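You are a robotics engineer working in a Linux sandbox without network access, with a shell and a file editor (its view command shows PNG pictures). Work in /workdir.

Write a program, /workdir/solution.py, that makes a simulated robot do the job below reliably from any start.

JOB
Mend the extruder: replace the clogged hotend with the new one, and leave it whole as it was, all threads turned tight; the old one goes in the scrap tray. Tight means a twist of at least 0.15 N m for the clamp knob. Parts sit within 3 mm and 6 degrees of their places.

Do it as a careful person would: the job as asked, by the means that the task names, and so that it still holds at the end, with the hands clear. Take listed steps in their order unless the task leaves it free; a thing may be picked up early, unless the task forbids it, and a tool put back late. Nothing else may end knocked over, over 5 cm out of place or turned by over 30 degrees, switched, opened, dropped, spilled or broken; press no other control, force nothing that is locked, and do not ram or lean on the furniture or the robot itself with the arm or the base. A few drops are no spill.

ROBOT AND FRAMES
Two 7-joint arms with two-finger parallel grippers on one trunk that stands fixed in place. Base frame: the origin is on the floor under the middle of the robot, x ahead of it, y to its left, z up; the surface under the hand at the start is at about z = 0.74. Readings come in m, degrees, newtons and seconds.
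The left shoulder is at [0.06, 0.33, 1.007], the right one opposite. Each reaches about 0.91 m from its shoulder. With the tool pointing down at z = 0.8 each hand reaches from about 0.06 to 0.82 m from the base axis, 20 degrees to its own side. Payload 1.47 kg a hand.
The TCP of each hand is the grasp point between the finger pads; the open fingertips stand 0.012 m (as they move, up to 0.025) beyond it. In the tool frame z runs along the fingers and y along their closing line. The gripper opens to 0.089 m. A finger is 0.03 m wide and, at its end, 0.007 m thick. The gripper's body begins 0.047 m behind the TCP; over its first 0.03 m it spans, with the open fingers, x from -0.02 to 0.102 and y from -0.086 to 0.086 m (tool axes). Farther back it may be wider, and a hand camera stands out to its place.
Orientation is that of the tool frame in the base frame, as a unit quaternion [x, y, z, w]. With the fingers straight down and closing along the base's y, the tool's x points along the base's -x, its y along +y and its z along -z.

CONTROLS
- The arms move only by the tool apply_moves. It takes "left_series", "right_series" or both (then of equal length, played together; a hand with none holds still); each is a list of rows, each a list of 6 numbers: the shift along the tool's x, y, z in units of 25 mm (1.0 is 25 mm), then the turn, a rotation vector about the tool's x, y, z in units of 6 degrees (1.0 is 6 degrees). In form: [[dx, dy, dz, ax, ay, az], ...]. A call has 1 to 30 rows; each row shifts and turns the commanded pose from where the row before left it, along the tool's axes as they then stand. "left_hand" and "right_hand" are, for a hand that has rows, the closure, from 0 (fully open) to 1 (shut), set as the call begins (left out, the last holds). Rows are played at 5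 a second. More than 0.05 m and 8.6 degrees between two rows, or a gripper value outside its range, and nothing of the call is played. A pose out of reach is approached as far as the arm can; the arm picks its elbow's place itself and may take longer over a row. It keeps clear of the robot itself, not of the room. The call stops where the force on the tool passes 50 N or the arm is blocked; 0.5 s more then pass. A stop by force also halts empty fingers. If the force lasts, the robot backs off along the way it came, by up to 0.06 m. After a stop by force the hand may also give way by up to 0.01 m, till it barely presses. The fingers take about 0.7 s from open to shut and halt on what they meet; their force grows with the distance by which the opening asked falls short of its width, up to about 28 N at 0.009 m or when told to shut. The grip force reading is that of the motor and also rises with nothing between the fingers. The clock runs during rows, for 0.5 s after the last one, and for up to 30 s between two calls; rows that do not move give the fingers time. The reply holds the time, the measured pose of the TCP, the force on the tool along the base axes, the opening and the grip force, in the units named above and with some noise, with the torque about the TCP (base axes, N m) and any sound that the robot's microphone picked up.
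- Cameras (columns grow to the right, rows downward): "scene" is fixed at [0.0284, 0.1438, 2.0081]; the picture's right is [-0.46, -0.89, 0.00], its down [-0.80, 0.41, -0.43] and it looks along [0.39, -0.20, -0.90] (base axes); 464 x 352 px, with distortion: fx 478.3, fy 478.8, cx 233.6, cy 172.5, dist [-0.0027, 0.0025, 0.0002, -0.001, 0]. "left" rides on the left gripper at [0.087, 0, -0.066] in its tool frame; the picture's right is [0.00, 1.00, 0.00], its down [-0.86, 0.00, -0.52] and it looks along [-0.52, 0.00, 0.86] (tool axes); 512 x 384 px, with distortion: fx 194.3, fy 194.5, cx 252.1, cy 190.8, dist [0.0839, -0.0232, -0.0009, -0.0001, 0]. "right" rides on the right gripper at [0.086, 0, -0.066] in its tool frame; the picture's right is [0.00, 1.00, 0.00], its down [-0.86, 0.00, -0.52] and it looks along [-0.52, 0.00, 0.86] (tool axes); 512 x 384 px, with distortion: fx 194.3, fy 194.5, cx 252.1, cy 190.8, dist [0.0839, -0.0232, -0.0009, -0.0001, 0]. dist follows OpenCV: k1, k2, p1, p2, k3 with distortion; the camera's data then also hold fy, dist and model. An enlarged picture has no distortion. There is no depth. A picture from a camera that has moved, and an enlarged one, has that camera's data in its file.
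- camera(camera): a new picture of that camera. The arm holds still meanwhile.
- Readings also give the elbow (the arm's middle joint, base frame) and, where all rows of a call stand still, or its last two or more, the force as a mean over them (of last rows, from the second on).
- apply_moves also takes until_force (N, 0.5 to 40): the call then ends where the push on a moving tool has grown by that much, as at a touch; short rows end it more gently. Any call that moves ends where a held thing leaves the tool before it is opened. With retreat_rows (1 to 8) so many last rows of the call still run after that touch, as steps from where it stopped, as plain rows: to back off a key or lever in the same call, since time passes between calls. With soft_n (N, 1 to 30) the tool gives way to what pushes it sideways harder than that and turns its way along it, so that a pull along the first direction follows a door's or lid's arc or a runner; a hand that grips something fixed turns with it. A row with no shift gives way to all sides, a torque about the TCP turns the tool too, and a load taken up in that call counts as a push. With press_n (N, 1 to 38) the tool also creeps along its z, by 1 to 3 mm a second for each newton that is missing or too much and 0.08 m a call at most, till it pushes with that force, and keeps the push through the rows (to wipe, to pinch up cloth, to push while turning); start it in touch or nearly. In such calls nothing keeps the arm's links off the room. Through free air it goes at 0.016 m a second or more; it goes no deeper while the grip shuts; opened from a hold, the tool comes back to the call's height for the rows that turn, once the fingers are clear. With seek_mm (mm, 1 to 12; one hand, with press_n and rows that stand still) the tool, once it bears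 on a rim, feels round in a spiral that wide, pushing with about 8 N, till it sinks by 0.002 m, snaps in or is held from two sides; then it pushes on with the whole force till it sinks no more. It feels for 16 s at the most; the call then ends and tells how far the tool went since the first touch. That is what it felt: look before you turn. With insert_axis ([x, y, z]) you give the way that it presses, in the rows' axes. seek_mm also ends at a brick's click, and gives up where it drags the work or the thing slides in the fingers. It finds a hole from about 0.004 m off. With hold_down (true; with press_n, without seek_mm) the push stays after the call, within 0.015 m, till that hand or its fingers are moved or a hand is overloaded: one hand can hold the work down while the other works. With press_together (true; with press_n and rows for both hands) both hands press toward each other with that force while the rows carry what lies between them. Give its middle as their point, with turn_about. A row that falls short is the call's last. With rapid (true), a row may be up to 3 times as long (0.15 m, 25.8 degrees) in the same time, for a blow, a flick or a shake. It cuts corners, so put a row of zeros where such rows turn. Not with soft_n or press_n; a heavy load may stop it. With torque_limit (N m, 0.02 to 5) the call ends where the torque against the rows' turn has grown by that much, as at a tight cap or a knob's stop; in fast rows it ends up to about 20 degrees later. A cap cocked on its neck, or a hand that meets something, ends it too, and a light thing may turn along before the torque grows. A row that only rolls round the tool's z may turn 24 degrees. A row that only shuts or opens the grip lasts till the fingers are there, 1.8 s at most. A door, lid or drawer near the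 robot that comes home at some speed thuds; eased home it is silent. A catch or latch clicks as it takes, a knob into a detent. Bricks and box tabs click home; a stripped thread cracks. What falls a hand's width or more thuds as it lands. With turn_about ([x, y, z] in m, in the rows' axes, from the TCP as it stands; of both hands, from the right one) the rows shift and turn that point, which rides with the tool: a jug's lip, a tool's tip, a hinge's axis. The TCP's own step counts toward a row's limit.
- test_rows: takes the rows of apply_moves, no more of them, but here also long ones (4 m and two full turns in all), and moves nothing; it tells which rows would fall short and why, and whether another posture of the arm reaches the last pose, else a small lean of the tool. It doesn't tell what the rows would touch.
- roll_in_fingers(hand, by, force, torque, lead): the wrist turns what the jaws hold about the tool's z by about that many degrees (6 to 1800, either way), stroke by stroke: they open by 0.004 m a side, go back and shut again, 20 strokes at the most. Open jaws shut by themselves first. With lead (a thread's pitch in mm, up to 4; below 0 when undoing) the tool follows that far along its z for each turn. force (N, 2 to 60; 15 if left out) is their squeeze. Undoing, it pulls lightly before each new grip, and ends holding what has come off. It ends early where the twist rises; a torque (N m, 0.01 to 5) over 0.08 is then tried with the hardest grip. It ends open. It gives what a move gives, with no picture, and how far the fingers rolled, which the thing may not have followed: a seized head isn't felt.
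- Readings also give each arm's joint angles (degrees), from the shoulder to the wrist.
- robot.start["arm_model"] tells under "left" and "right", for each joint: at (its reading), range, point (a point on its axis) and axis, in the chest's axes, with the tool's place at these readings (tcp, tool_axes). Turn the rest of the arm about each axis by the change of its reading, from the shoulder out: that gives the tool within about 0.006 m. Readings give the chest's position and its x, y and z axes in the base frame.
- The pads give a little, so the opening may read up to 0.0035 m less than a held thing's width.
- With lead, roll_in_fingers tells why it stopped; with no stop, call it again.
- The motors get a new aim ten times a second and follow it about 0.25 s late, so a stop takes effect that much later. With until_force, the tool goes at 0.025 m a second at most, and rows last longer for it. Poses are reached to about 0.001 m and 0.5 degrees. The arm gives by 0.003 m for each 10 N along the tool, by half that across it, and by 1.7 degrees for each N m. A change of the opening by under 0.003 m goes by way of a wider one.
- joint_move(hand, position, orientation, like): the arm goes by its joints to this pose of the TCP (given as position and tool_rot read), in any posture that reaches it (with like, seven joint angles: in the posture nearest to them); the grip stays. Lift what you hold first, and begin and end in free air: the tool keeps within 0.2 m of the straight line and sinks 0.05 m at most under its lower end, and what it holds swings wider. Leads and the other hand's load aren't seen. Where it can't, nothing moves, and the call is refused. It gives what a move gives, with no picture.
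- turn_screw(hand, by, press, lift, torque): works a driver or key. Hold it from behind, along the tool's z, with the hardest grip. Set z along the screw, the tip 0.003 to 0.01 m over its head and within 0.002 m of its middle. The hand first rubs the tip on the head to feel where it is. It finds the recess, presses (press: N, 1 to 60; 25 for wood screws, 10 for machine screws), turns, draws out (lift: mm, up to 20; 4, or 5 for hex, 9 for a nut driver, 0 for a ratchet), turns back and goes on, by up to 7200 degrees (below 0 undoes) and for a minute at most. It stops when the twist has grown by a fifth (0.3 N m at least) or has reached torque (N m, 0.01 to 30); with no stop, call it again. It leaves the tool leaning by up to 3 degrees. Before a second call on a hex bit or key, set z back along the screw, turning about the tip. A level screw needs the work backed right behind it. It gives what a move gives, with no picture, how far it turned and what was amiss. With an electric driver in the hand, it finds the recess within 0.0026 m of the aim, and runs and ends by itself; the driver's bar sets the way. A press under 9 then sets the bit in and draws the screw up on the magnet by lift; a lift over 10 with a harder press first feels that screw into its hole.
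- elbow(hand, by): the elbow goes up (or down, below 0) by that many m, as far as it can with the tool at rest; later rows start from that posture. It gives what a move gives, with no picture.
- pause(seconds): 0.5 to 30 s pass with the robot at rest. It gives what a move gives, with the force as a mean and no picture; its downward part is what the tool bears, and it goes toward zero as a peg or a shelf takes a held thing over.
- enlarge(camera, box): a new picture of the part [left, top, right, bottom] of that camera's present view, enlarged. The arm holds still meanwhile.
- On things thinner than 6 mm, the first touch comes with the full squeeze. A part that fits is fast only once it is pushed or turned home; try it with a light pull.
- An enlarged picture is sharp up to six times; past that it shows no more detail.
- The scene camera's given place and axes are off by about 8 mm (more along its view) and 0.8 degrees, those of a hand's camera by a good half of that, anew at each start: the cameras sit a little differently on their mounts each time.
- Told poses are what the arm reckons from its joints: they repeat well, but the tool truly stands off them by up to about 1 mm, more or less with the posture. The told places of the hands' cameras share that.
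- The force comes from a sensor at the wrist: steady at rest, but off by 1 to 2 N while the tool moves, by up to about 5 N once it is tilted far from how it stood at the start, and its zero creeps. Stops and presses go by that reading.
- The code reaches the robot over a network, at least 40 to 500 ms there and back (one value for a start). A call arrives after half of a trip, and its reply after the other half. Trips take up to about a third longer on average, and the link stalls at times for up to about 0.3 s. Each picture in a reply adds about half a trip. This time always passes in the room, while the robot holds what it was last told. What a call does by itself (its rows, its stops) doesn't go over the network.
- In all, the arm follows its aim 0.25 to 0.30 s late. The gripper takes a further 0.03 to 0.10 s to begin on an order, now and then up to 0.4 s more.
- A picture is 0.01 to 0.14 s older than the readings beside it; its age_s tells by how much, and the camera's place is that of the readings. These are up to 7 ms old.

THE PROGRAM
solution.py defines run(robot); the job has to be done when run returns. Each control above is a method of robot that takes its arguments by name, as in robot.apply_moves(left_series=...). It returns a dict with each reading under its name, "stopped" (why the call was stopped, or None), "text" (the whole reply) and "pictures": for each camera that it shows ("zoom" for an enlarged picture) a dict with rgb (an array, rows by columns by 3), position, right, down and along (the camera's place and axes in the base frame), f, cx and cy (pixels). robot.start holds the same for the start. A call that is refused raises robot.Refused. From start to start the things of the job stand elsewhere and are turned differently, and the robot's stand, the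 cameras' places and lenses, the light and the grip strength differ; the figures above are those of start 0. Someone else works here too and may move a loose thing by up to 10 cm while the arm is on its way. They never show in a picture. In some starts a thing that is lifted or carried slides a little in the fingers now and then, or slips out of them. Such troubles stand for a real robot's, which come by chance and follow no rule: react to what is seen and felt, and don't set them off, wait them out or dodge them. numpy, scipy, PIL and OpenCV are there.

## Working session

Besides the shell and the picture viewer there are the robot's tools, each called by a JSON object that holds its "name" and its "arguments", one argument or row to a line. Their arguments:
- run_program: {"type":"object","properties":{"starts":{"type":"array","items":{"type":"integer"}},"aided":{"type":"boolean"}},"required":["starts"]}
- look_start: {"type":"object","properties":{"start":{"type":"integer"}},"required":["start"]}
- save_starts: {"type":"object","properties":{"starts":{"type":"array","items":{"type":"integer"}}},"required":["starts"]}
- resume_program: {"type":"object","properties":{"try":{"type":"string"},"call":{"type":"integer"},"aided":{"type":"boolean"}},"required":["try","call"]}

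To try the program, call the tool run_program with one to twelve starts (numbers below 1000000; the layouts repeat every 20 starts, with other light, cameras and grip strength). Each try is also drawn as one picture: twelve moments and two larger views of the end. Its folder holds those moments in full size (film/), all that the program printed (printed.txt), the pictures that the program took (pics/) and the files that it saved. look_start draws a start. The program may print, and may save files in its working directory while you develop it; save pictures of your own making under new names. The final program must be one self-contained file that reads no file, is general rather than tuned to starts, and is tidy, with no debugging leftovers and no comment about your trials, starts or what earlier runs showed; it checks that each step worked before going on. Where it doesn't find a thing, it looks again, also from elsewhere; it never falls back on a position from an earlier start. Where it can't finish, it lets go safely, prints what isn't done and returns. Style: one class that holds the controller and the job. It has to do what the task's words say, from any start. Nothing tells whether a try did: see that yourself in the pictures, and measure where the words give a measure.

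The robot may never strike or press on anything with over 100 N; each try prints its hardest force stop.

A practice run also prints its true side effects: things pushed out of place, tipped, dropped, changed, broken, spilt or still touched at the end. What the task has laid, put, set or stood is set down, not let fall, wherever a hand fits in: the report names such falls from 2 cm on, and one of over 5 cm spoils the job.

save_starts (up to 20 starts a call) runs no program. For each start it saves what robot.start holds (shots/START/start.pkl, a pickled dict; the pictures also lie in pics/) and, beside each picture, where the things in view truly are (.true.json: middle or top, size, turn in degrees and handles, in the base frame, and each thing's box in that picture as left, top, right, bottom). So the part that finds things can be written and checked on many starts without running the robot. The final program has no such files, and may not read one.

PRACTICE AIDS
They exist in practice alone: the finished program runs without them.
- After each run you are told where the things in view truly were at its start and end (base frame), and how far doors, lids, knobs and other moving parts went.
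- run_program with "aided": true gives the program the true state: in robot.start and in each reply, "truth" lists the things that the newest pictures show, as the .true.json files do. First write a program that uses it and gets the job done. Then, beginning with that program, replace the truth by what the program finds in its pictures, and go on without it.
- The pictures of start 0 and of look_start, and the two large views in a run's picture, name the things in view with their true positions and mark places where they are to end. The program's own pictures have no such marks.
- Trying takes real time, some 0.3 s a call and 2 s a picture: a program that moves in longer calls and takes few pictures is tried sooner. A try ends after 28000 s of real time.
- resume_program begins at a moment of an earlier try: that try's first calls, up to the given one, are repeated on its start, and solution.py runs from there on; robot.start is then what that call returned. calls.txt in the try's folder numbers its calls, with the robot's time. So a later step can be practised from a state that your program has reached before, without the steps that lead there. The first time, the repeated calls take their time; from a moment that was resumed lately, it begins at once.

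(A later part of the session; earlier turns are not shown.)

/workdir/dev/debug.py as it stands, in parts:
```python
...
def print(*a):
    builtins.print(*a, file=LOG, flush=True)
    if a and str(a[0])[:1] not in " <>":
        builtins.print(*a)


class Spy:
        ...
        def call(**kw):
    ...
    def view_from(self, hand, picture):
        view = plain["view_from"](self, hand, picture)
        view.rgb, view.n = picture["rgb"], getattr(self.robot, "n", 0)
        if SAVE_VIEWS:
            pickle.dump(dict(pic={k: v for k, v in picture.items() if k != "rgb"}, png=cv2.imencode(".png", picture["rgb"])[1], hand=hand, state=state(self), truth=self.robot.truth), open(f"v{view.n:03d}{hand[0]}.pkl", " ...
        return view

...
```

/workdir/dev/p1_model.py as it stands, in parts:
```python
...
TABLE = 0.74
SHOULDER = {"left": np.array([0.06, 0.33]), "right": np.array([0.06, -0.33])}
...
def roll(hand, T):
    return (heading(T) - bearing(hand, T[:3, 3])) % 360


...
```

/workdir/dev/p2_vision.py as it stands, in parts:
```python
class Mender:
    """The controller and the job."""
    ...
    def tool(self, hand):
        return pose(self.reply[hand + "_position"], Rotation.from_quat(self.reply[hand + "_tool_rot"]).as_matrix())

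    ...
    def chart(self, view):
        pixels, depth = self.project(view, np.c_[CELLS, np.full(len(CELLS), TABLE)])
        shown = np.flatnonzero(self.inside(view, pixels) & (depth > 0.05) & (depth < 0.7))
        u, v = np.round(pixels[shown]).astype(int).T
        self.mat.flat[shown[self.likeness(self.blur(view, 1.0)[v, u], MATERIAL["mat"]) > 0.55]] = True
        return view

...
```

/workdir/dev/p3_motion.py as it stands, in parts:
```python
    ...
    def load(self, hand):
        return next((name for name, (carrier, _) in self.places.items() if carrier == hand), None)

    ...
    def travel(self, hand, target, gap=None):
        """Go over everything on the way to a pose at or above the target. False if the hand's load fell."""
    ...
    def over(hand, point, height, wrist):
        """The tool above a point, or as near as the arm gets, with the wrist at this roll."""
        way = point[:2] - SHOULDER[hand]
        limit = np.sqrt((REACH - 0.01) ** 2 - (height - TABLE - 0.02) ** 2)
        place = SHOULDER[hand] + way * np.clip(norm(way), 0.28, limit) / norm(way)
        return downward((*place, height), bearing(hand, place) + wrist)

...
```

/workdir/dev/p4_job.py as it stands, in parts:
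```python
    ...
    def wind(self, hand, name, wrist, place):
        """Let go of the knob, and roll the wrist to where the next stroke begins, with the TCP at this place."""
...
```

```bash
cd /workdir/dev; cat p4_job.py
```

```text
    # ---------------------------------------------------------------- finding things

    def spot(self, hand, name):
        """Look for the thing from where the hand is now."""
        view = self.look_round(hand)
        for place in self.patches(name, view, self.evidence(name, view)):
            fit = self.search(name, self.look(hand, place, 1.7 * PARTS[name].shape.radius + 0.015))
            if fit:
                self.note(name, self.level(name, fit.T))
                return True
        return False

    def find(self, hand, name):
        """Look for the thing from here, from above where it was last, and then from all over the mat."""
        if self.spot(hand, name):
            return
        centre = CELLS[self.margin().ravel() > 0].mean(0)
        lookouts = [(self.middle(name), 0.16)] if name in self.places else []
        for point, height in lookouts + [(centre + (0, side), 0.22) for side in (0, 0.15, -0.15)]:
            for wrist in (40, 160, 280):
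                T = self.over(hand, point, TABLE + height, wrist)
                if self.room(T, self.margin()) > 0.01:
                    self.travel(hand, T)
                    if self.spot(hand, name):
                        return
        raise RuntimeError(f"the {name} was not to be seen")

    def refit(self, name, view):
        """Bring the place of a thing that stands on the table up to date. False if the view doesn't show it."""
        fit = self.fit(name, view, self.where(name), self.on_table(view.hand))
        if fit.match < 0.65:
            fit = self.search(name, view) or fit
        if fit.match > 0.55:
            self.note(name, self.level(name, fit.T))
        return fit.match > 0.55

    def see(self, hand, name):
        """Check where the thing lies, from close by. False if it had to be searched for."""
        base = self.places[name][0] or name
        view = self.look(hand, self.middle(base), PARTS[base].shape.radius + 0.012)
        if not self.refit(base, view):
            self.find(hand, base)
            return False
        if base != name:
            fit = self.fit(name, view, self.where(name), (0.5, 0.5, 2, 1, 1, 1), reach=3 * MM)
            if fit.match < 0.45:
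                self.note(name, self.resting(name, self.where(name)))
                self.find(hand, name)
                return False
            self.note(name, fit.T, base)
        return True

    def see_held(self, hand, name, view):
        """Bring up to date how the part sits in the fingers. False if the view doesn't tell."""
        guess, axes = self.where(name), self.tool(hand)[:3, :3]
        fit = self.fit(name, view, guess, (0.5, 0.3, 0.5, 0.3, 0.5, 0.5), axes, reach=2.5 * MM)
        if fit.match < 0.6 or norm(apply(fit.T, PARTS[name].shape.middle) - self.middle(name)) > MM:
            fit = self.fit(name, view, guess, (4, 0.3, 4, 0.5, 8, 0.5), axes, reach=6 * MM)
        if fit.match > 0.5:
            self.note(name, fit.T, hand)
        return fit.match > 0.5

    def survey(self):
        """Find the extruder, the tray and the new hotend, and choose the hand that does the work."""
        for hand in SHOULDER:
            self.chart(self.view_from(hand, self.robot.start["pictures"][hand]))
        for name in ("old hotend", "clamp", "shroud", *KNOBS):
            self.places[name] = "body", PARTS[name].seat
        for name, hands in (("body", "right left"), ("tray", "left right"), ("new hotend", "left right")):
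            if not any(self.spot(hand, name) for hand in hands.split()):
                self.find("right", name)
        if norm(self.where("body")[:2, 3] - SHOULDER["right"]) > REACH:
            self.worker = "left"
        self.calibrate(self.worker)

    def calibrate(self, hand):
        """Work out how the hand's camera really sits, from views of the extruder from four sides."""
        self.travel(hand, self.over(hand, self.middle("body"), TABLE + 0.2, 40))
        self.tuck_elbow(hand)
        for _ in range(3):
            self.error[hand], sightings = np.eye(4), []
            for wrist, ahead, height in ((20, 0.01, 0.12), (110, -0.02, 0.098), (200, 0.02, 0.098), (290, -0.01, 0.12)):
                T = self.over(hand, self.middle("body"), TABLE + height, wrist) @ pose((ahead, 0, 0))
                self.travel(hand, T, WIDEST)
                view = self.look(hand, self.middle("body"), BODY.radius + 0.012)
                if self.refit("body", view):
                    sightings.append((view, self.fit("body", view, self.where("body"), self.on_table(hand))))
                    self.look_round(hand)
                else:
                    self.find(hand, "body")
            sightings = [(view, fit) for view, fit in sightings if fit.match > 0.55]
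            if len(sightings) >= 3 and self.solve_camera(hand, sightings) < 1.5 * MM:
                self.calibrated.add(hand)
                return
        raise RuntimeError("the views of the extruder did not agree")

    # ---------------------------------------------------------------- picking up

    def takers(self, goal):
        """The hands that can take a part to this goal."""
        if goal != "tray":
            return [self.worker]
        return [hand for hand in SHOULDER if norm(self.middle("tray")[:2] - SHOULDER[hand]) < REACH - 0.02]

    def choose_grip(self, name, goal):
        """The best hand for the part, and its pose when it grips."""
        info, margin, options = PARTS[name], self.margin(), []
        seated = self.places[name][0] == "body"
        for hand in [self.worker] if seated else SHOULDER:
            for turn in range(0, 360, 15 if name in KNOBS else 180):
                T = self.where(name) @ info.hold @ spin(turn)
                if seated:
                    T = downward(T[:3, 3], heading(T))
                if not self.reaches(hand, T):
                    continue
                cost = 3 * (hand not in self.takers(goal)) + (hand not in self.busy)
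                cost += 2 * (turn and info.turns == 360 and (seated or goal == "seat") and name != "body")
                cost += 200 * max(0, -self.room(T, margin))
                cost += 0 if seated else 500 * max(0, 4 * MM - self.finger_room(name, T))
                wanted = ROLL[0] if seated and name in KNOBS and goal == "aside" else roll(hand, self.aim[hand])
                options.append((cost + abs(roll(hand, T) - wanted) / 600, hand, T))
        if not options:
            raise RuntimeError(f"the {name} lies out of reach")
        return min(options, key=lambda option: option[0])[1:]

    def come_to(self, name, goal):
        """Hover over the part, having just seen it. Gives the hand and its pose for the grip."""
        hand, T = self.choose_grip(name, goal)
        for _ in range(5):
            self.travel(hand, T, self.opening(hand, name))
            seen = self.see(hand, name)
            before, (hand, T) = hand, self.choose_grip(name, goal)
            way = offset(inv(self.aim[hand]) @ T)
            if seen and hand == before and norm(way[:2]) < 0.01 and norm(way[3:]) < 20 * DEG:
                return hand, T
        raise RuntimeError(f"the {name} did not stay where it was seen")

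    def opening(self, hand, name):
        return min(PARTS[name].opening + (0 if hand in self.calibrated else 0.012), WIDEST)

    def pick(self, hand, name, T):
        """Grip the part and lift it clear."""
        info, seated = PARTS[name], self.places[name][0] == "body"
        if self.lower(hand, T, force=4) > 2 * MM:
            return
        part = self.where(name)
        if name in KNOBS and seated:
            if not self.unscrew(hand, name):
                return
            part = raised(self.where("body") @ info.seat, THREAD)
            part[:2, 3] = self.tool(hand)[:2, 3]
        else:
            self.grip(hand, info.width - FIRM)
        if abs(self.reply[hand + "_finger_gap"] - info.width) > 4 * MM:
            self.grip(hand, self.opening(hand, name))
            return
        tool = self.tool(hand)
        part = pose(-tool[:3, 1] * apply(inv(tool), apply(part, info.shape.middle))[1]) @ part
        if info.turns < 360:
            part = part @ spin(heading(tool) - heading(part @ info.hold))
        self.note(name, part, hand)
        start = self.aim[hand]
        end = raised(start, 0.027) if seated else self.passing(hand, start)
        self.play(hand, self.straight(start, end, 5 * MM), until_force=12)
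        self.holds(hand, name)

    # ---------------------------------------------------------------- putting down

    def placing(self, hand, name, spot, taker):
        """The tool's pose that stands the held part on this spot, turned so that `taker` can pick it up."""
        info, margin, options = PARTS[name], self.margin(), []
        level = self.level(name, self.where(name))
        for turn in range(0, 360, 15):
            part = spin(turn) @ level
            part = self.resting(name, pose((*spot - apply(part, info.shape.middle)[:2], 0)) @ part)
            T = part @ inv(self.places[name][1])
            if self.reaches(hand, T):
                cost = abs(roll(hand, T) - roll(hand, self.aim[hand])) / 180 + 200 * max(0, 0.01 - self.room(T, margin))
                if taker and name not in KNOBS:
                    cost += 5 * (not ROLL[0] + 20 < roll(taker, part @ info.hold) < ROLL[1] - 20)
                options.append((cost, T))
        if not options:
            raise RuntimeError(f"there is no place in reach for the {name}")
        return min(options, key=lambda option: option[0])[1]

    def set_down(self, hand, name, spot, taker=None):
        """Lower the held part onto the spot below the hand and let go of it."""
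        short = self.lower(hand, self.placing(hand, name, spot, taker), beyond=6 * MM, force=2.5)
        if self.holds(hand, name) and short < 0.012:
            self.release(hand, name)
            self.note(name, self.level(name, self.where(name)))

    def set_aside(self, hand, name, taker):
        spot = self.free_spot(name, {hand, taker})
        if self.travel(hand, self.placing(hand, name, spot, taker)):
            self.see_held(hand, name, self.look(hand, self.middle(name), PARTS[name].shape.radius + 0.015))
            self.set_down(hand, name, spot, taker)

    def scrap(self, hand, name):
        spot = self.middle("tray")[:2]
        if self.travel(hand, raised(self.placing(hand, name, spot, None), 0.035)):
            self.see_held(hand, name, self.look(hand, self.middle(name), PARTS[name].shape.radius + 0.015))
            if not self.refit("tray", self.look(hand, self.middle("tray"), TRAY.radius + 0.02)):
                self.find(hand, "tray")
            elif norm(self.middle("tray")[:2] - spot) < 0.008:
                self.set_down(hand, name, spot)

    def seating(self, hand, name):
        """The tool's pose at which the held part sits in the extruder."""
        T = self.where("body") @ PARTS[name].seat @ inv(self.places[name][1])
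        if name in KNOBS:
            stud = self.where("body") @ PARTS[name].seat
            T = stud @ spin(ROLL[1] - roll(hand, T)) @ inv(stud) @ T
        return T

    def line_up(self, hand, name):
        """See the extruder and the held part in one view. False if the hand is not over the seat."""
        view = self.look(hand, (self.middle("body") + self.middle(name)) / 2, BODY.radius)
        held = self.see_held(hand, name, view)
        if not self.refit("body", view):
            self.find(hand, "body")
            return False
        if not held:
            self.set_aside(hand, name, hand)
            return False
        way = offset(inv(self.seating(hand, name)) @ self.tool(hand))
        return norm((self.seating(hand, name) - self.tool(hand))[:2, 3]) < 6 * MM and norm(way[3:]) < 8 * DEG

    def seat(self, hand, name):
        """Lay the held part into the extruder; a knob is then screwed down."""
        knob = name in KNOBS
        approach = 0.012 if knob else 0.028
        if not self.travel(hand, raised(self.seating(hand, name), approach)):
            return
        if self.tool(hand)[2, 3] > self.seating(hand, name)[2, 3] + approach + 5 * MM:
            if not self.line_up(hand, name) or self.lower(hand, raised(self.seating(hand, name), approach)) > 2 * MM:
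                return
        if not self.holds(hand, name) or not self.line_up(hand, name):
            return
        short = self.lower(hand, raised(self.seating(hand, name), THREAD * knob), beyond=2 * MM)
        if not self.holds(hand, name) or short > 1.5 * MM:
            return
        if knob:
            self.screw_on(hand, name)
        else:
            self.release(hand, name)
            self.places[name] = "body", PARTS[name].seat

    # ---------------------------------------------------------------- the knobs

    def stroke(self, hand, axis, wrist, press, gap, **options):
        """Grip, bear down so that the extruder stays put, and turn about an upright axis. False if stopped."""
        start, about = self.aim[hand], pose((*axis[:2], 0))
        degrees = wrist - roll(hand, start)
        count = int(abs(degrees) / 24.01) + 1
        way = [about @ spin(degrees * i / count) @ inv(about) @ start for i in range(count + 1)]
        return self.play(hand, [start] * 3 + [raised(T, -press * GIVE) for T in way] + way[-1:], gap, **options)

    def wind(self, hand, name, wrist, place):
        """Let go of the knob, and roll the wrist to where the next stroke begins, with the TCP at this place."""
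        start = self.aim[hand]
        centred, degrees = downward(place, heading(start)), wrist - roll(hand, start)
        count = int(abs(degrees) / 24.01) + 1
        way = [centred @ spin(-degrees * (i + 1) / count) for i in range(count)]
        self.play(hand, [start, start, *self.straight(start, centred, 0.01), *way], PARTS[name].opening)
        self.check_aim(hand)

    def unscrew(self, hand, name):
        """Undo the knob between the open fingers. True once it is held and has come free."""
        width, place = PARTS[name].width, self.aim[hand][:3, 3]
        self.tight.discard(name)
        for count in range(13):
            self.wind(hand, name, ROLL[0], place)
            unloaded = self.feel(hand) if count >= 7 else None
            self.stroke(hand, place, ROLL[1], 2.5 if count else 11, width - FIRM)
            if abs(self.reply[hand + "_finger_gap"] - width) > 4 * MM:
                break
            if unloaded is not None:
                start = self.aim[hand]
                self.play(hand, [raised(start, 2.5 * MM)])
                free = unloaded - self.feel(hand) < 1.2
                self.play(hand, [start])
                if free:
                    return True
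        self.grip(hand, PARTS[name].opening)
        return False

    def screw_on(self, hand, name):
        """Start the knob with a light grip, run it down its stud, and tighten it."""
        width = PARTS[name].width
        place = (self.where("body") @ PARTS[name].seat @ PARTS[name].hold)[:3, 3] + (0, 0, 2.5 * MM)
        for _ in range(13):
            press, squeeze = (3, 4 * MM) if self.load(hand) else (7, FIRM)
            stopped = not self.stroke(hand, place, ROLL[0], press, width - squeeze, torque_limit=0.08)
            self.places[name] = "body", PARTS[name].seat
            if abs(self.reply[hand + "_finger_gap"] - width) > 4 * MM or stopped and self.tighten(hand, name, place):
                break
            self.wind(hand, name, ROLL[1], place)
        self.grip(hand, PARTS[name].opening)

    def tighten(self, hand, name, place):
        """Turn the knob on step by step, reading the twist that it bears at rest. False if it is still loose."""
        self.wind(hand, name, np.clip(roll(hand, self.aim[hand]), ROLL[0] + 110, ROLL[1]), place)
        zero, twists = self.reply[hand + "_wrist_torque"][2], []
        self.grip(hand, PARTS[name].width - FIRM)
        for count in range(32):
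            lack = BEAR - self.reply[hand + "_wrist_force"][2]
            room = self.tool(hand)[2, 3] > place[2] - 4 * MM
            self.play(hand, [raised(self.aim[hand], -0.8 * GIVE * (lack if room else min(lack, 0))) @ spin(3 * (count > 0))])
            twists.append(self.reply[hand + "_wrist_torque"][2] - zero)
            if count >= 3 and np.mean(twists[-4:]) >= TIGHT + 0.05 or count == 8 and np.mean(twists[-6:]) < 0.04:
                break
        twist = np.convolve(twists, np.ones(4) / 4, "valid").max()
        self.play(hand, [raised(self.aim[hand], self.reply[hand + "_wrist_force"][2] * GIVE)])
        if twist > TIGHT + 0.02:
            self.tight.add(name)
            print(f"The {name} bears a twist of {twist:.2f} N m.")
        return twist > TIGHT / 2

    # ---------------------------------------------------------------- the job

    def is_at(self, name, goal):
        carrier, T = self.places[name]
        if goal == "aside":
            return carrier is None
        if goal == "tray":
            return carrier is None and self.in_tray(self.outline(name))
        points = PARTS[name].shape.points
        if carrier != "body" or name in KNOBS and name not in self.tight:
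            return False
        if name in KNOBS:
            points = points.mean(0)[None]
        return norm(apply(T, points) - apply(PARTS[name].seat, points), axis=1).max() < 2.5 * MM

    def put(self, hand, name, goal):
        """Take the held part to its goal, or to where it can be picked up in the way that the goal needs."""
        takers = self.takers(goal)
        slid = offset(self.places[name][1] @ PARTS[name].hold)
        if goal == "tray" and hand in takers:
            self.scrap(hand, name)
        elif goal == "seat" and hand in takers and norm(slid[3:]) < 10 * DEG:
            self.seat(hand, name)
        elif takers:
            self.set_aside(hand, name, takers[0])
        else:
            raise RuntimeError("the tray stands out of reach")

    def bring(self, name, goal):
        """Move the part until a look shows it at its goal."""
        for _ in range(14):
            carrier = self.places[name][0]
            if carrier in SHOULDER:
                self.put(carrier, name, goal)
                continue
            hand, T = self.come_to(name, goal)
            if self.is_at(name, goal):
                return
            loose = name in KNOBS and goal == "seat" and self.places[name][0] == "body" and name not in self.tight
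            if not loose:
                self.pick(hand, name, T)
            elif self.lower(hand, T, force=4) < 2 * MM:
                self.screw_on(hand, name)
        raise RuntimeError(f"the {name} did not get there in many tries")

    def put_back(self, stand):
        """Turning the knobs drags the extruder round a little: slide it back, unless someone has moved it."""
        for _ in range(3):
            hand, T = self.come_to("body", "seat")
            way = offset(inv(self.where("body")) @ stand)
            if norm(way[:2]) > 0.035 or norm(way[:2]) < 3 * MM and abs(way[5]) < 3 * DEG:
                return
            if self.lower(hand, T, force=4) < 2 * MM:
                self.grip(hand, PARTS["body"].width - FIRM)
                start = self.aim[hand]
                self.note("body", self.where("body"), hand)
                self.play(hand, self.straight(start, stand @ inv(self.where("body")) @ start, 4 * MM, 4), until_force=10)
                self.release(hand, "body")

    def clear_hands(self):
        """Set down whatever is held, and lift the hands away from the work."""
        for hand in list(self.busy):
            name = self.load(hand)
            try:
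                if name:
                    self.set_aside(hand, name, hand)
            except (RuntimeError, self.robot.Refused) as trouble:
                print(f"The {name} could not be set aside: {trouble}.")
            if self.load(hand):
                self.lower(hand, raised(self.aim[hand], TABLE - self.outline(name)[:, 2].min()))
                self.release(hand, name)
            start = self.aim[hand]
            self.play(hand, self.straight(start, raised(start, max(TABLE + 0.16 - start[2, 3], 0)), 0.02))

    def mend(self):
        steps = list(STEPS)
        try:
            self.survey()
            stand = self.where("body")
            while steps:
                self.bring(*steps[0])
                del steps[0]
            self.put_back(stand)
            print("The extruder is mended, and the old hotend lies in the scrap tray.")
        except (RuntimeError, self.robot.Refused) as trouble:
            print(f"Stopped: {trouble}.")
            for name, goal in steps:
                print(f"Not done: the {name} has not been {GOALS[goal]}.")
        finally:
            self.clear_hands()


def run(robot):
    Mender(robot).mend()
```

```bash
cd /workdir/dev; cat debug.py; cat build.sh; cat log.sh; cat off.py; cat t6.py; ls; ls ..; ls ../runs 2>/dev/null | tail -30
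```

```text
# ======================= development only =======================
import builtins, pickle, time, traceback

LOG = open("log.txt", "w")


def print(*a):
    builtins.print(*a, file=LOG, flush=True)
    if a and str(a[0])[:1] not in " <>":
        builtins.print(*a)


class Spy:
    def __init__(self, robot):
        self.inner, self.n, self.start, self.Refused = robot, 0, robot.start, robot.Refused
        self.truth = {}
        self.clock = robot.start.get("clock", 0)

    def __getattr__(self, name):
        def call(**kw):
            if self.clock > 1100:
                raise SystemError("dev clock cap")
            r = getattr(self.inner, name)(**kw)
            self.n += 1
            self.clock = r.get("clock", self.clock)
            if r.get("truth") is not None:
                self.truth = r["truth"]
            if name not in ("enlarge", "camera"):
                h = "left" if "left_series" in kw or kw.get("hand") == "left" else "right"
                opts = {k: (len(v) if "series" in k else np.round(v, 3).tolist() if isinstance(v, (float, list)) else v) for k, v in kw.items()}
                f = lambda k, d=2, s=1: np.round(np.array(r.get(h + k, np.nan)) * s, d).tolist()
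                print(f"  #{self.n} t{self.clock:.0f} {name[:5]} {opts} p{f('_position', 1, 1000)} j7 {r.get(h + '_joint angles', [0] * 7)[6]} ely {r.get(h + '_elbow', [0] * 3)[1]:.2f} F{f('_wrist_force', 1)} Tz{f('_wrist_torque', 3)} gap{f('_finger_gap', 1, 1000)}/{f('_finger_force', 0)}",
                      f"mean{f('_mean force')}" if h + "_mean force" in r else "", f"STOP {r['stopped']}" if r["stopped"] else "",
                      *[l for l in r["text"].splitlines() if "sound" in l.lower() or "heard" in l.lower()])
            return r
        return call


def show(T):
    e = Rotation.from_matrix(T[:3, :3]).as_euler("ZYX", degrees=True)
    return f"[{T[0,3]*1e3:.1f} {T[1,3]*1e3:.1f} {T[2,3]*1e3:.1f} | {e[0]:.1f} {e[1]:.1f} {e[2]:.1f}]"


def overlay(m, view, name, T):
    img = getattr(view, "img", None)
    if img is None:
        img = view.img = np.ascontiguousarray(view.rgb[..., ::-1])
    group = [(s, T @ f) for s, f in m.with_parts(name)]
    e = m.edges(view, group[:1], group[1:] + m.surroundings(name, view), MM)
    if e is not None:
        for (u, v), miss, st in zip(m.project(view, e.points)[0], e.miss, e.strength):
            good = abs(miss) < max(0.5 * MM, e.pixel) and st > 0.3
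            cv2.circle(img, (int(round(u)), int(round(v))), 1, (0, 255, 0) if good else (255, 0, 255), -1)
    return img


def instrument():
    plain = {k: getattr(Mender, k) for k in dir(Mender) if not k.startswith("__")}
    depth = [0]

    def view_from(self, hand, picture):
        view = plain["view_from"](self, hand, picture)
        view.rgb, view.n = picture["rgb"], getattr(self.robot, "n", 0)
        if SAVE_VIEWS:
            pickle.dump(dict(pic={k: v for k, v in picture.items() if k != "rgb"}, png=cv2.imencode(".png", picture["rgb"])[1], hand=hand, state=state(self), truth=self.robot.truth), open(f"v{view.n:03d}{hand[0]}.pkl", "wb"))
        return view

    def report(self, tag, name, view, fit):
        if fit is None:
            print(f"  {tag} {name} #{view.n}: none")
            cv2.imwrite(f"o{view.n:03d}.jpg", getattr(view, "img", view.rgb[..., ::-1]))
            return
        print(f"  {tag} {name} #{view.n}: edge {fit.edge:.2f} cover {fit.cover:.2f} {show(fit.T)}")
        cv2.imwrite(f"o{view.n:03d}.jpg", overlay(self, view, name, fit.T))

    def nested(key):
        def f(self, name, view, *a, **k):
            depth[0] += 1
            t = time.process_time()
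            try:
                r = plain[key](self, name, view, *a, **k)
            finally:
                depth[0] -= 1
            if depth[0] == 0:
                report(self, f"{key}({time.process_time() - t:.1f}s)", name, view, r)
            return r
        return f

    def traced(key):
        def f(self, *a, **k):
            print(f"> {key}", *[x for x in a if isinstance(x, (str, int, float))], f"(after call {self.robot.n})")
            if key in CHECKPOINTS:
                pickle.dump(state(self), open(f"state{self.robot.n:03d}.pkl", "wb"))
            r = plain[key](self, *a, **k)
            if isinstance(r, (bool, float, str, np.floating, np.bool_)):
                print(f"< {key} {r}")
            return r
        return f

    def play(self, hand, poses, *a, **k):
        r = plain["play"](self, hand, poses, *a, **k)
        d = self.tool(hand) @ inv(poses[-1])
        print("       off aim", np.round((self.tool(hand) - poses[-1])[:3, 3] * 1e3, 2), np.round(offset(d)[3:] / DEG, 2))
        return r

    Mender.view_from, Mender.play = view_from, play
    for key in ("fit", "search", "best_fit"):
        if key in plain:
            setattr(Mender, key, nested(key))
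    for key in TRACED:
        if key in plain:
            setattr(Mender, key, traced(key))


def state(m):
    return {k: v for k, v in m.__dict__.items() if k not in ("robot", "reply")} | {"reply": {k: v for k, v in m.reply.items() if k not in ("pictures", "arm_model", "truth")}}


SAVE_VIEWS = True
CHECKPOINTS = ("bring", "screw_on", "tighten")
TRACED = CHECKPOINTS + ("survey", "calibrate", "solve_camera", "find", "spot", "come_to", "see", "pick", "unscrew", "put", "set_aside", "scrap", "seat", "line_up", "lower", "is_at", "put_back")
instrument()
plain_run = globals().get("run")


def run(robot):
    try:
        (globals().get("experiment") or plain_run)(Spy(robot))
    except Exception:
        print(traceback.format_exc())
#!/bin/bash
# build.sh [final | dev [extra files]]
cd /workdir/dev
if [ "$1" = final ]; then cat p1_model.py p2_vision.py p3_motion.py p4_job.py > ../solution.py
else shift; cat p1_model.py p2_vision.py p3_motion.py p4_job.py debug.py "$@" > ../solution.py; fi
python3 -m py_compile ../solution.py && wc -l ../solution.py
#!/bin/bash
# log.sh RUN from to : compact log between call numbers
awk -v a=$2 -v b=$3 '{ if (match($0,/^  #[0-9]+/)) n=substr($0,4,RLENGTH-3)+0; if (n>=a && n<=b) print }' /workdir/runs/$1/log.txt | python3 -c "
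import sys,re
out=[]
for l in sys.stdin:
    l=l.rstrip()
    if 'off aim' in l and out:
        v=[float(x) for x in re.findall(r'-?\d+\.?\d*',l)]; out[-1]+=' d(%.1f %.1f %.1f)'%tuple(v[:3]); continue
    l=l.replace('right_series','n').replace('left_series','Ln').replace('right_hand','g').replace('left_hand','g').replace(\"'\",'').replace('apply ','').replace('; the commanded pose is now the measured one','').replace(', ',' ').replace('until_force','uf').replace('stopped in row','row').replace('(right hand)','')
    l=re.sub(r'Tz\[\S+ \S+ (\S+)\]',r'Tz \1',l); l=re.sub(r' j7 \S+','',l); l=re.sub(r' +',' ',l)
    out.append(l[:230])
print('\n'.join(out))"
import pickle,json,time,sys,glob,os
src=lambda *f:''.join(open('/workdir/dev/'+x).read() for x in f)
exec(src('p1_model.py','p2_vision.py','p3_motion.py','p4_job.py'))
_d=src('debug.py'); exec(_d[_d.index('def show'):_d.index('def instrument')])
sys.path.insert(0,'/workdir/dev')
from mont import mont
def load(path):
    d=pickle.load(open(path,'rb'))
    m=Mender.__new__(Mender); m.__dict__.update(d['state'])
    for h in m.mount: pass
    pic=dict(d['pic'],rgb=cv2.imdecode(d['png'],1))
    v=m.view_from(d['hand'],pic); v.rgb=pic['rgb']
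    return m,v,d['truth']
def true_pose(truth,name):
    tn={'body':'extruder body','tray':'scrap tray','new hotend':'new hotend','old hotend':'clogged hotend','clamp':'hotend clamp','shroud':'fan shroud'}[name]
    t=[t for t in truth if t['name']==tn]
    if not t: return None
    t=t[0]; T=spin(t['yaw']+90); P=PARTS[name].shape.points
    T[:3,3]=np.array(t['centre'])-apply(T,PARTS[name].shape.middle)
    return T
def err(name,T,true):
    if true is None: return 'no truth'
    per=PARTS[name].turns; mid=PARTS[name].shape.middle
    ya=(np.degrees(np.arctan2(T[1,0],T[0,0])-np.arctan2(true[1,0],true[0,0]))+per/2)%per-per/2
    return f'{norm((apply(T,mid)-apply(true,mid))[:2])*1000:3.0f}mm{ya:4.0f}'
from off import *
for run in sys.argv[1:]:
  for p in sorted(glob.glob(f'/workdir/runs/{run}/v*r.pkl')):
    d=pickle.load(open(p,'rb')); r=d['state']['reply']
    print(run,p[-9:-4],r['right_position'],r['right_elbow'],r['right_joint angles'])
base.py
build.sh
c.pkl
calib.py
debug.py
e1.py
e2.py
e3.py
e4.py
ed.py
exp.py
log.sh
model.py
mont.py
off.py
p1_model.py
p2_vision.py
p3_motion.py
p4_job.py
proto.py
stats.py
t1.py
t2.py
t3.py
t4.py
t5.py
t6.py
t7.py
tmp.png
top.py
x1.py
x4.py
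__pycache__
dev
keep
pics
runs
shots
solution.py
start0
truth20.txt
006_start0
006_start1
006_start13
006_start2
006_start3
006_start4
006_start5
006_start7
006_start8
006_start9
007_start0
007_start3
007_start7
007_start9
008_start0
008_start1
008_start2
008_start3
009_start0
009_start1
009_start7
009_start9
010_start0
010_start1
010_start2
010_start4
010_start5
010_start6
010_start7
010_start8
```

```bash
cd /workdir; cat dev/truth20.txt 2>/dev/null | head -150 || cat truth20.txt | head -150
```

```text
(no output)
```

```bash
cd /workdir; wc truth20.txt; ls shots | head -30; ls shots/0; python3 - <<'E'
import json,glob
import numpy as np
for s in range(20):
    seen={}
    for f in sorted(glob.glob(f'shots/{s}/pics/*.true.json')):
        d=json.load(open(f))
        L=d if isinstance(d,list) else d.get('things',d)
        for t in L: seen[t['name']]=t
    print(s,' | '.join(f"{n[:10]} {np.round(t.get('centre',t.get('top')),2)[:2].tolist()} {t.get('yaw')}" for n,t in seen.items() if n in('extruder body','scrap tray','new hotend')))
print(list(seen))
E
```

```text
  321  3604 24905 truth20.txt
0
1
10
11
12
13
14
15
16
17
18
19
2
3
4
5
6
7
8
9
pics
start.pkl
0 extruder b [0.46, -0.14] -122.0 | new hotend [0.49, -0.01] 155.0 | scrap tray [0.52, 0.13] -90.0
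1 extruder b [0.63, -0.28] -160.0 | new hotend [0.56, -0.15] -151.0 | scrap tray [0.57, 0.03] -90.0
2 extruder b [0.66, -0.17] -97.0 | new hotend [0.63, -0.02] 54.0 | scrap tray [0.57, 0.13] -90.0
3 extruder b [0.56, -0.19] -153.0 | new hotend [0.47, -0.04] -97.0 | scrap tray [0.44, 0.08] -57.0
4 extruder b [0.63, -0.09] -19.0 | new hotend [0.42, -0.01] 65.0 | scrap tray [0.52, 0.18] -90.0
5 extruder b [0.53, -0.16] -127.0 | new hotend [0.58, 0.06] -29.0 | scrap tray [0.52, 0.18] -90.0
6 extruder b [0.47, -0.13] -93.0 | new hotend [0.48, 0.11] 91.0 | scrap tray [0.61, 0.03] 91.0
7 extruder b [0.62, -0.15] -27.0 | new hotend [0.67, 0.0] 166.0 | scrap tray [0.57, 0.18] -90.0
8 extruder b [0.68, -0.09] -109.0 | new hotend [0.56, -0.06] 130.0 | scrap tray [0.62, 0.11] 131.0
9 extruder b [0.72, -0.13] -89.0 | new hotend [0.66, 0.02] 148.0 | scrap tray [0.68, 0.18] -90.0
10 extruder b [0.55, -0.28] -99.0 | new hotend [0.41, -0.17] 48.0 | scrap tray [0.57, -0.06] 54.0
11 extruder b [0.59, -0.25] -7.0 | new hotend [0.69, -0.23] 89.0 | scrap tray [0.61, -0.01] 125.0
12 extruder b [0.65, -0.2] -72.0 | new hotend [0.52, -0.13] 174.0 | scrap tray [0.62, 0.08] -90.0
13 extruder b [0.7, -0.08] -74.0 | new hotend [0.51, -0.06] 150.0 | scrap tray [0.62, 0.18] -90.0
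14 extruder b [0.57, -0.04] -85.0 | new hotend [0.55, 0.04] -99.0 | scrap tray [0.47, 0.15] -99.0
15 extruder b [0.62, -0.13] -60.0 | new hotend [0.48, -0.12] -175.0 | scrap tray [0.51, 0.08] -158.0
16 extruder b [0.55, -0.11] -126.0 | new hotend [0.64, 0.04] 68.0 | scrap tray [0.52, 0.15] 171.0
17 extruder b [0.52, -0.2] -75.0 | new hotend [0.62, -0.08] 89.0 | scrap tray [0.56, 0.03] 152.0
18 extruder b [0.69, -0.18] -49.0 | new hotend [0.71, -0.04] 3.0 | scrap tray [0.52, -0.19] -19.0
19 extruder b [0.6, -0.28] -114.0 | new hotend [0.52, -0.15] -143.0 | scrap tray [0.52, 0.01] 97.0
['extruder body', 'new hotend', 'hotend clamp', 'fan shroud', 'clamp knob', 'clogged hotend', 'scrap', 'scrap tray', 'plug-in relay', 'terminal plug', 'blade fuse', 'parts stand', 'thumb nut']
```

```bash
cd /workdir/dev; python3 t6.py 010_start7 | awk 'NR%2==1' | cut -c1-200; ./log.sh 010_start7 105 140 | cut -c1-200
```

```text
010_start7 v000r [0.4116, -0.212, 1.0333] [0.0121, -0.363, 1.2991] [27.4, -21.2, -7.5, 126.9, -2.8, 74.2, -158.8]
010_start7 v002r [0.4116, -0.212, 1.0333] [0.0121, -0.363, 1.2991] [27.4, -21.2, -7.5, 126.9, -2.8, 74.2, -158.8]
010_start7 v012r [0.6162, -0.1552, 0.8597] [0.199, -0.136, 1.1848] [65.8, 48.3, -64.7, 94.7, 46.7, 68.0, 132.0]
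010_start7 v015r [0.6102, -0.1363, 0.8383] [0.2059, -0.1638, 1.2059] [59.2, 40.9, -49.7, 96.9, 35.9, 59.2, 49.8]
010_start7 v018r [0.6365, -0.1425, 0.8379] [0.2369, -0.202, 1.21] [43.1, 38.2, -31.8, 91.1, 22.7, 57.2, -33.1]
010_start7 v021r [0.6291, -0.1647, 0.86] [0.235, -0.248, 1.233] [29.6, 30.6, -16.2, 94.4, 9.7, 56.4, -116.9]
010_start7 v047r [0.5096, -0.1246, 0.8061] [0.1822, -0.256, 1.2682] [35.0, 18.5, -10.6, 122.4, 4.8, 39.4, -120.3]
010_start7 v053r [0.6432, -0.1787, 0.8382] [0.232, -0.161, 1.1822] [54.8, 47.7, -54.4, 90.2, 41.7, 64.6, 137.4]
010_start7 v081r [0.6147, -0.2848, 0.838] [0.2299, -0.3101, 1.2511] [8.0, 24.9, -3.7, 106.1, 2.0, 48.9, -119.5]
010_start7 v088r [0.5125, -0.2717, 0.8132] [0.168, -0.302, 1.2832] [20.7, 12.1, -13.2, 130.2, 3.5, 38.8, -62.8]
010_start7 v094r [0.6161, -0.1674, 0.839] [0.2359, -0.2621, 1.2381] [23.3, 29.1, -8.2, 99.5, 5.1, 51.8, -54.4]
010_start7 v103r [0.5402, -0.0405, 0.8382] [0.207, -0.2359, 1.248] [33.4, 25.8, -2.5, 104.6, 1.3, 49.9, -52.6]
010_start7 v110r [0.4452, -0.1753, 0.8056] [0.1361, -0.2931, 1.292] [32.7, 6.4, -10.8, 139.5, 2.5, 34.6, -17.8]
 #106 t285 {uf: 4 n: 13} p[608.0 -190.5 780.4] ely -0.26 F[-0.2 0.3 0.5] Tz 0.01 gap35.7/0.0 d(0.9 0.6 0.0)
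< lower 3.914440566576971e-06
 #107 t286 {g: 0.887 n: 1} p[607.9 -190.4 780.3] ely -0.26 F[-0.1 0.4 0.4] Tz 0.01 gap22.1/28.0 mean[-0.18 0.38 0.44] d(0.8 0.7 -0.1)
 #108 t288 {uf: 12 n: 6} p[608.6 -191.1 807.4] ely -0.27 F[-0.5 0.3 -0.4] Tz 0.0 gap22.1/28.0 d(1.5 -0.0 0.0)
> put right old hotend tray (after call 108)
> set_aside right old hotend left (after call 108)
 #109 t293 {n: 16} p[445.2 -175.3 805.6] ely -0.29 F[0.0 0.2 -0.1] Tz 0.01 gap22.1/28.0 d(0.5 -0.1 -0.7)
 fit(0.1s) old hotend #110: edge 0.88 cover 0.92 [464.2 -160.4 765.4 | 37.6 -0.2 0.3]
> lower right (after call 110)
 #111 t296 {uf: 2.5 n: 12} p[446.1 -174.6 772.1] ely -0.28 F[0.1 0.3 0.4] Tz 0.01 gap22.1/27.0 STOP row 11 : the force on the tool changed by as much as was asked; the commanded pose now lies on the r
< lower -0.00014240504082696503
 #112 t298 {g: 0.595 n: 1} p[446.1 -174.6 772.0] ely -0.28 F[-0.1 0.3 0.5] Tz 0.01 gap36.0/0.0 mean[-0.17 0.25 0.47] d(0.0 0.0 0.1)
> come_to old hotend tray (after call 112)
 #113 t302 {rapid: True n: 16} p[320.8 -270.2 1050.6] ely -0.32 F[0.0 0.3 0.0] Tz 0.01 gap36.0/0.0 d(0.8 -0.2 0.6)
 #114 t308 {g: 0.459 Ln: 23} p[445.0 -176.0 838.7] ely 0.17 F[-0.2 0.1 -0.3] Tz 0.01 gap49.0/0.0 d(-0.0 -0.5 0.7)
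> see left old hotend (after call 114)
 fit(0.1s) old hotend #115: edge 0.96 cover 0.84 [464.7 -161.2 725.4 | 37.9 -0.2 0.2]
< see True
> is_at old hotend tray (after call 115)
< is_at False
> pick left old hotend (after call 115)
> lower left (after call 115)
 #116 t312 {uf: 4 Ln: 14} p[444.2 -177.7 772.4] ely 0.15 F[0.1 0.1 -0.1] Tz 0.01 gap49.0/0.0 d(-0.4 -0.8 0.0)
< lower 3.6375665354748676e-05
 #117 t314 {g: 0.887 Ln: 1} p[444.2 -177.8 772.8] ely 0.15 F[-0.1 -0.1 -0.2] Tz 0.01 gap22.1/28.0 mean[-0.14 0.01 -0.25] d(-0.4 -0.9 0.4)
 #118 t316 {uf: 12 Ln: 7} p[443.9 -177.8 808.1] ely 0.16 F[0.3 -0.1 -0.8] Tz 0.01 gap22.1/28.0 d(-0.7 -0.9 1.3)
> put left old hotend tray (after call 118)
> scrap left old hotend (after call 118)
 #119 t323 {Ln: 30} p[579.7 179.4 812.2] ely 0.29 F[-0.1 0.0 -0.9] Tz 0.01 gap22.1/28.0 d(0.0 -1.0 0.4)
 fit(0.1s) old hotend #120: edge 0.66 cover 0.67 [589.6 203.4 770.4 | 67.6 1.3 -0.1]
 fit(0.1s) tray #121: edge 0.66 cover 0.87 [578.4 180.8 732.2 | 0.0 -0.2 -0.8]
> lower left (after call 121)
 #122 t328 {uf: 2.5 Ln: 12} p[579.1 179.1 777.0] ely 0.28 F[0.0 0.2 0.0] Tz 0.0 gap22.1/28.0 STOP row 11 (left hand): the force on the tool changed by as much as was asked; the commanded pose now lies
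< lower -0.0001990746810536237
 #123 t329 {g: 0.595 Ln: 1} p[579.0 179.2 776.9] ely 0.28 F[-0.1 0.2 -0.4] Tz 0.01 gap36.0/0.0 mean[-0.07 0.06 -0.35] d(-0.1 0.1 -0.1)
> come_to old hotend tray (after call 123)
 #124 t332 {g: 0.459 Ln: 7} p[580.4 180.4 838.0] ely 0.29 F[0.0 0.1 -0.5] Tz 0.0 gap47.9/0.0 d(0.7 0.0 0.0)
> see left old hotend (after call 124)
 fit(0.1s) old hotend #125: edge 0.93 cover 0.61 [589.9 204.5 729.8 | 68.0 0.0 0.2]
< see True
> is_at old hotend tray (after call 125)
< is_at True
> bring new hotend seat (after call 125)
> come_to new hotend seat (after call 125)
 #126 t336 {Ln: 15} p[349.3 420.7 1049.6] ely 0.35 F[0.0 0.0 -0.3] Tz 0.01 gap47.9/0.0 d(-0.7 0.7 -0.4)
 #127 t341 {g: 0.595 n: 18} p[663.4 -0.5 839.6] ely -0.23 F[-0.7 0.3 0.4] Tz 0.01 gap36.0/0.0 d(-0.2 1.5 1.6)
> see right new hotend (after call 127)
 fit(0.1s) new hotend #128: edge 0.85 cover 0.91 [658.2 -27.3 731.8 | -104.4 -0.0 -0.0]
< see True
> is_at new hotend seat (after call 128)
< is_at False
> pick right new hotend (after call 128)
> lower right (after call 128)
 #129 t346 {uf: 4 n: 15} p[664.9 -2.4 772.9] ely -0.23 F[-0.2 0.2 0.0] Tz 0.01 gap36.0/0.0 d(0.3 0.2 0.5)
< lower 0.0005363756653548046
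 #130 t347 {g: 0.887 n: 1} p[664.5 -2.7 772.4] ely -0.23 F[-0.5 0.6 0.0] Tz 0.0 gap22.1/28.0 mean[-0.4 0.5 0.15] d(-0.1 -0.1 0.0)
 #131 t350 {uf: 12 n: 7} p[664.5 -2.8 806.5] ely -0.23 F[-0.3 0.2 -0.6] Tz 0.0 gap22.1/28.0 d(-0.1 -0.2 0.0)
> put right new hotend seat (after call 131)
> seat right new hotend (after call 131)
 #132 t353 {rapid: True n: 16} p[611.9 -170.6 821.1] ely -0.39 F[-0.4 0.1 -0.3] Tz 0.01 gap22.1/28.0 STOP row 14 : the arm was blocked (forearm on something outside) d(5.0 20.1 -0.2)
Stopped: the right arm did not get where it had to go (row 14 : the arm was blocked (forearm on something outside)).
Not done: the new hotend has not been fitted.
Not done: the clamp has not been fitted.
Not done: the shroud has not been fitted.
Not done: the left knob has not been fitted.
Not done: the right knob has not been fitted.
> set_aside right new hotend right (after call 132)
 #133 t355 {n: 14} p[603.0 -166.1 821.5] ely -0.39 F[-0.1 0.1 -0.4] Tz 0.01 gap22.1/28.0 STOP row 4 : the arm was blocked (forearm on something outside) d(158.8 9.7 15.1)
The new hotend could not be set aside: the right arm did not get where it had to go (row 4 : the arm was blocked (forearm on something outside)).
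> lower right (after call 133)
 #134 t357 {uf: 3 n: 11} p[603.7 -167.1 808.3] ely -0.39 F[-0.1 -0.5 1.1] Tz 0.01 gap22.1/28.0 STOP row 5 : the force on the tool changed by as much as was asked; the commanded pose now lies on the ro
 #135 t358 {uf: 3 n: 8} p[603.5 -167.0 808.2] ely -0.39 F[-0.8 0.6 1.1] Tz 0.01 gap22.1/28.0 STOP row 2 : the force on the tool changed by as much as was asked; the commanded pose now lies on the rows
< lower 0.03547530788506048
 #136 t360 {g: 0.595 n: 1} p[602.6 -166.5 808.4] ely -0.38 F[-0.3 0.2 0.6] Tz 0.01 gap36.0/0.0 mean[-0.32 0.3 0.48] d(-0.9 0.5 0.8)
 #137 t362 {n: 5} p[602.3 -166.6 901.0] ely -0.38 F[-0.2 0.6 0.1] Tz 0.01 gap36.0/0.0 d(-1.2 0.4 1.0)
```

```bash
cd /workdir/dev; cat ed.py; cat > x5.py <<'E'


def experiment(robot):
    m = Mender(robot)
    h = "right"
    for hand in SHOULDER:
        m.chart(m.view_from(hand, robot.start["pictures"][hand]))
    def rep(tag):
        r = m.reply
        builtins.print(tag, round(r["clock"]), r["right_position"], r["right_elbow"], r["right_joint angles"], r["stopped"], round(roll(h, m.tool(h))))
    def el(by):
        m.call("elbow", hand=h, by=by); rep(f"elbow {by}")
        if by == -0.05: builtins.print(m.reply["text"][:300])
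    P = np.array([0.58, -0.08, 0])
    m.travel(h, m.over(h, P, TABLE + 0.14, 20)); rep("r20")
    el(0.1); el(-0.02); el(-0.05); el(0.1); el(-0.01); el(-0.02); el(0.1)
    m.travel(h, m.over(h, P, TABLE + 0.14, 120)); rep("r120")
    el(0.1); el(-0.01); el(0.1)
    m.travel(h, m.over(h, P, TABLE + 0.14, 220)); rep("r220")
    el(0.1)
    m.travel(h, m.over(h, P, TABLE + 0.14, 300)); rep("r300")
    el(0.1); el(-0.01); el(0.1)
    for i in range(3):
        m.wind(h, "left knob", 15, m.aim[h][:3, 3]); rep("w15")
        m.wind(h, "left knob", 303, m.aim[h][:3, 3]); rep("w303")
    m.wind(h, "left knob", 15, m.aim[h][:3, 3]); rep("w15")
    el(-0.06)
    for i in range(3):
        m.wind(h, "left knob", 303, m.aim[h][:3, 3]); rep("w303")
        m.wind(h, "left knob", 15, m.aim[h][:3, 3]); rep("w15")
    for i in range(2):
        m.travel(h, m.over(h, P, TABLE + 0.14, 300)); rep("r300")
        m.travel(h, m.over(h, P, TABLE + 0.14, 20)); rep("r20")
E
./build.sh dev x5.py
```

```text
def sub(path, old, new):
    path='/workdir/dev/'+path
    s=open(path).read()
    assert s.count(old)==1, (path, old[:60], s.count(old))
    open(path,'w').write(s.replace(old,new))
def between(path, a, b, new):
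    path='/workdir/dev/'+path
    s=open(path).read()
    assert s.count(a)==1, (path,a,s.count(a))
    i=s.index(a); j=s.index(b,i+1)
    open(path,'w').write(s[:i]+new+s[j:])
1325 ../solution.py
```

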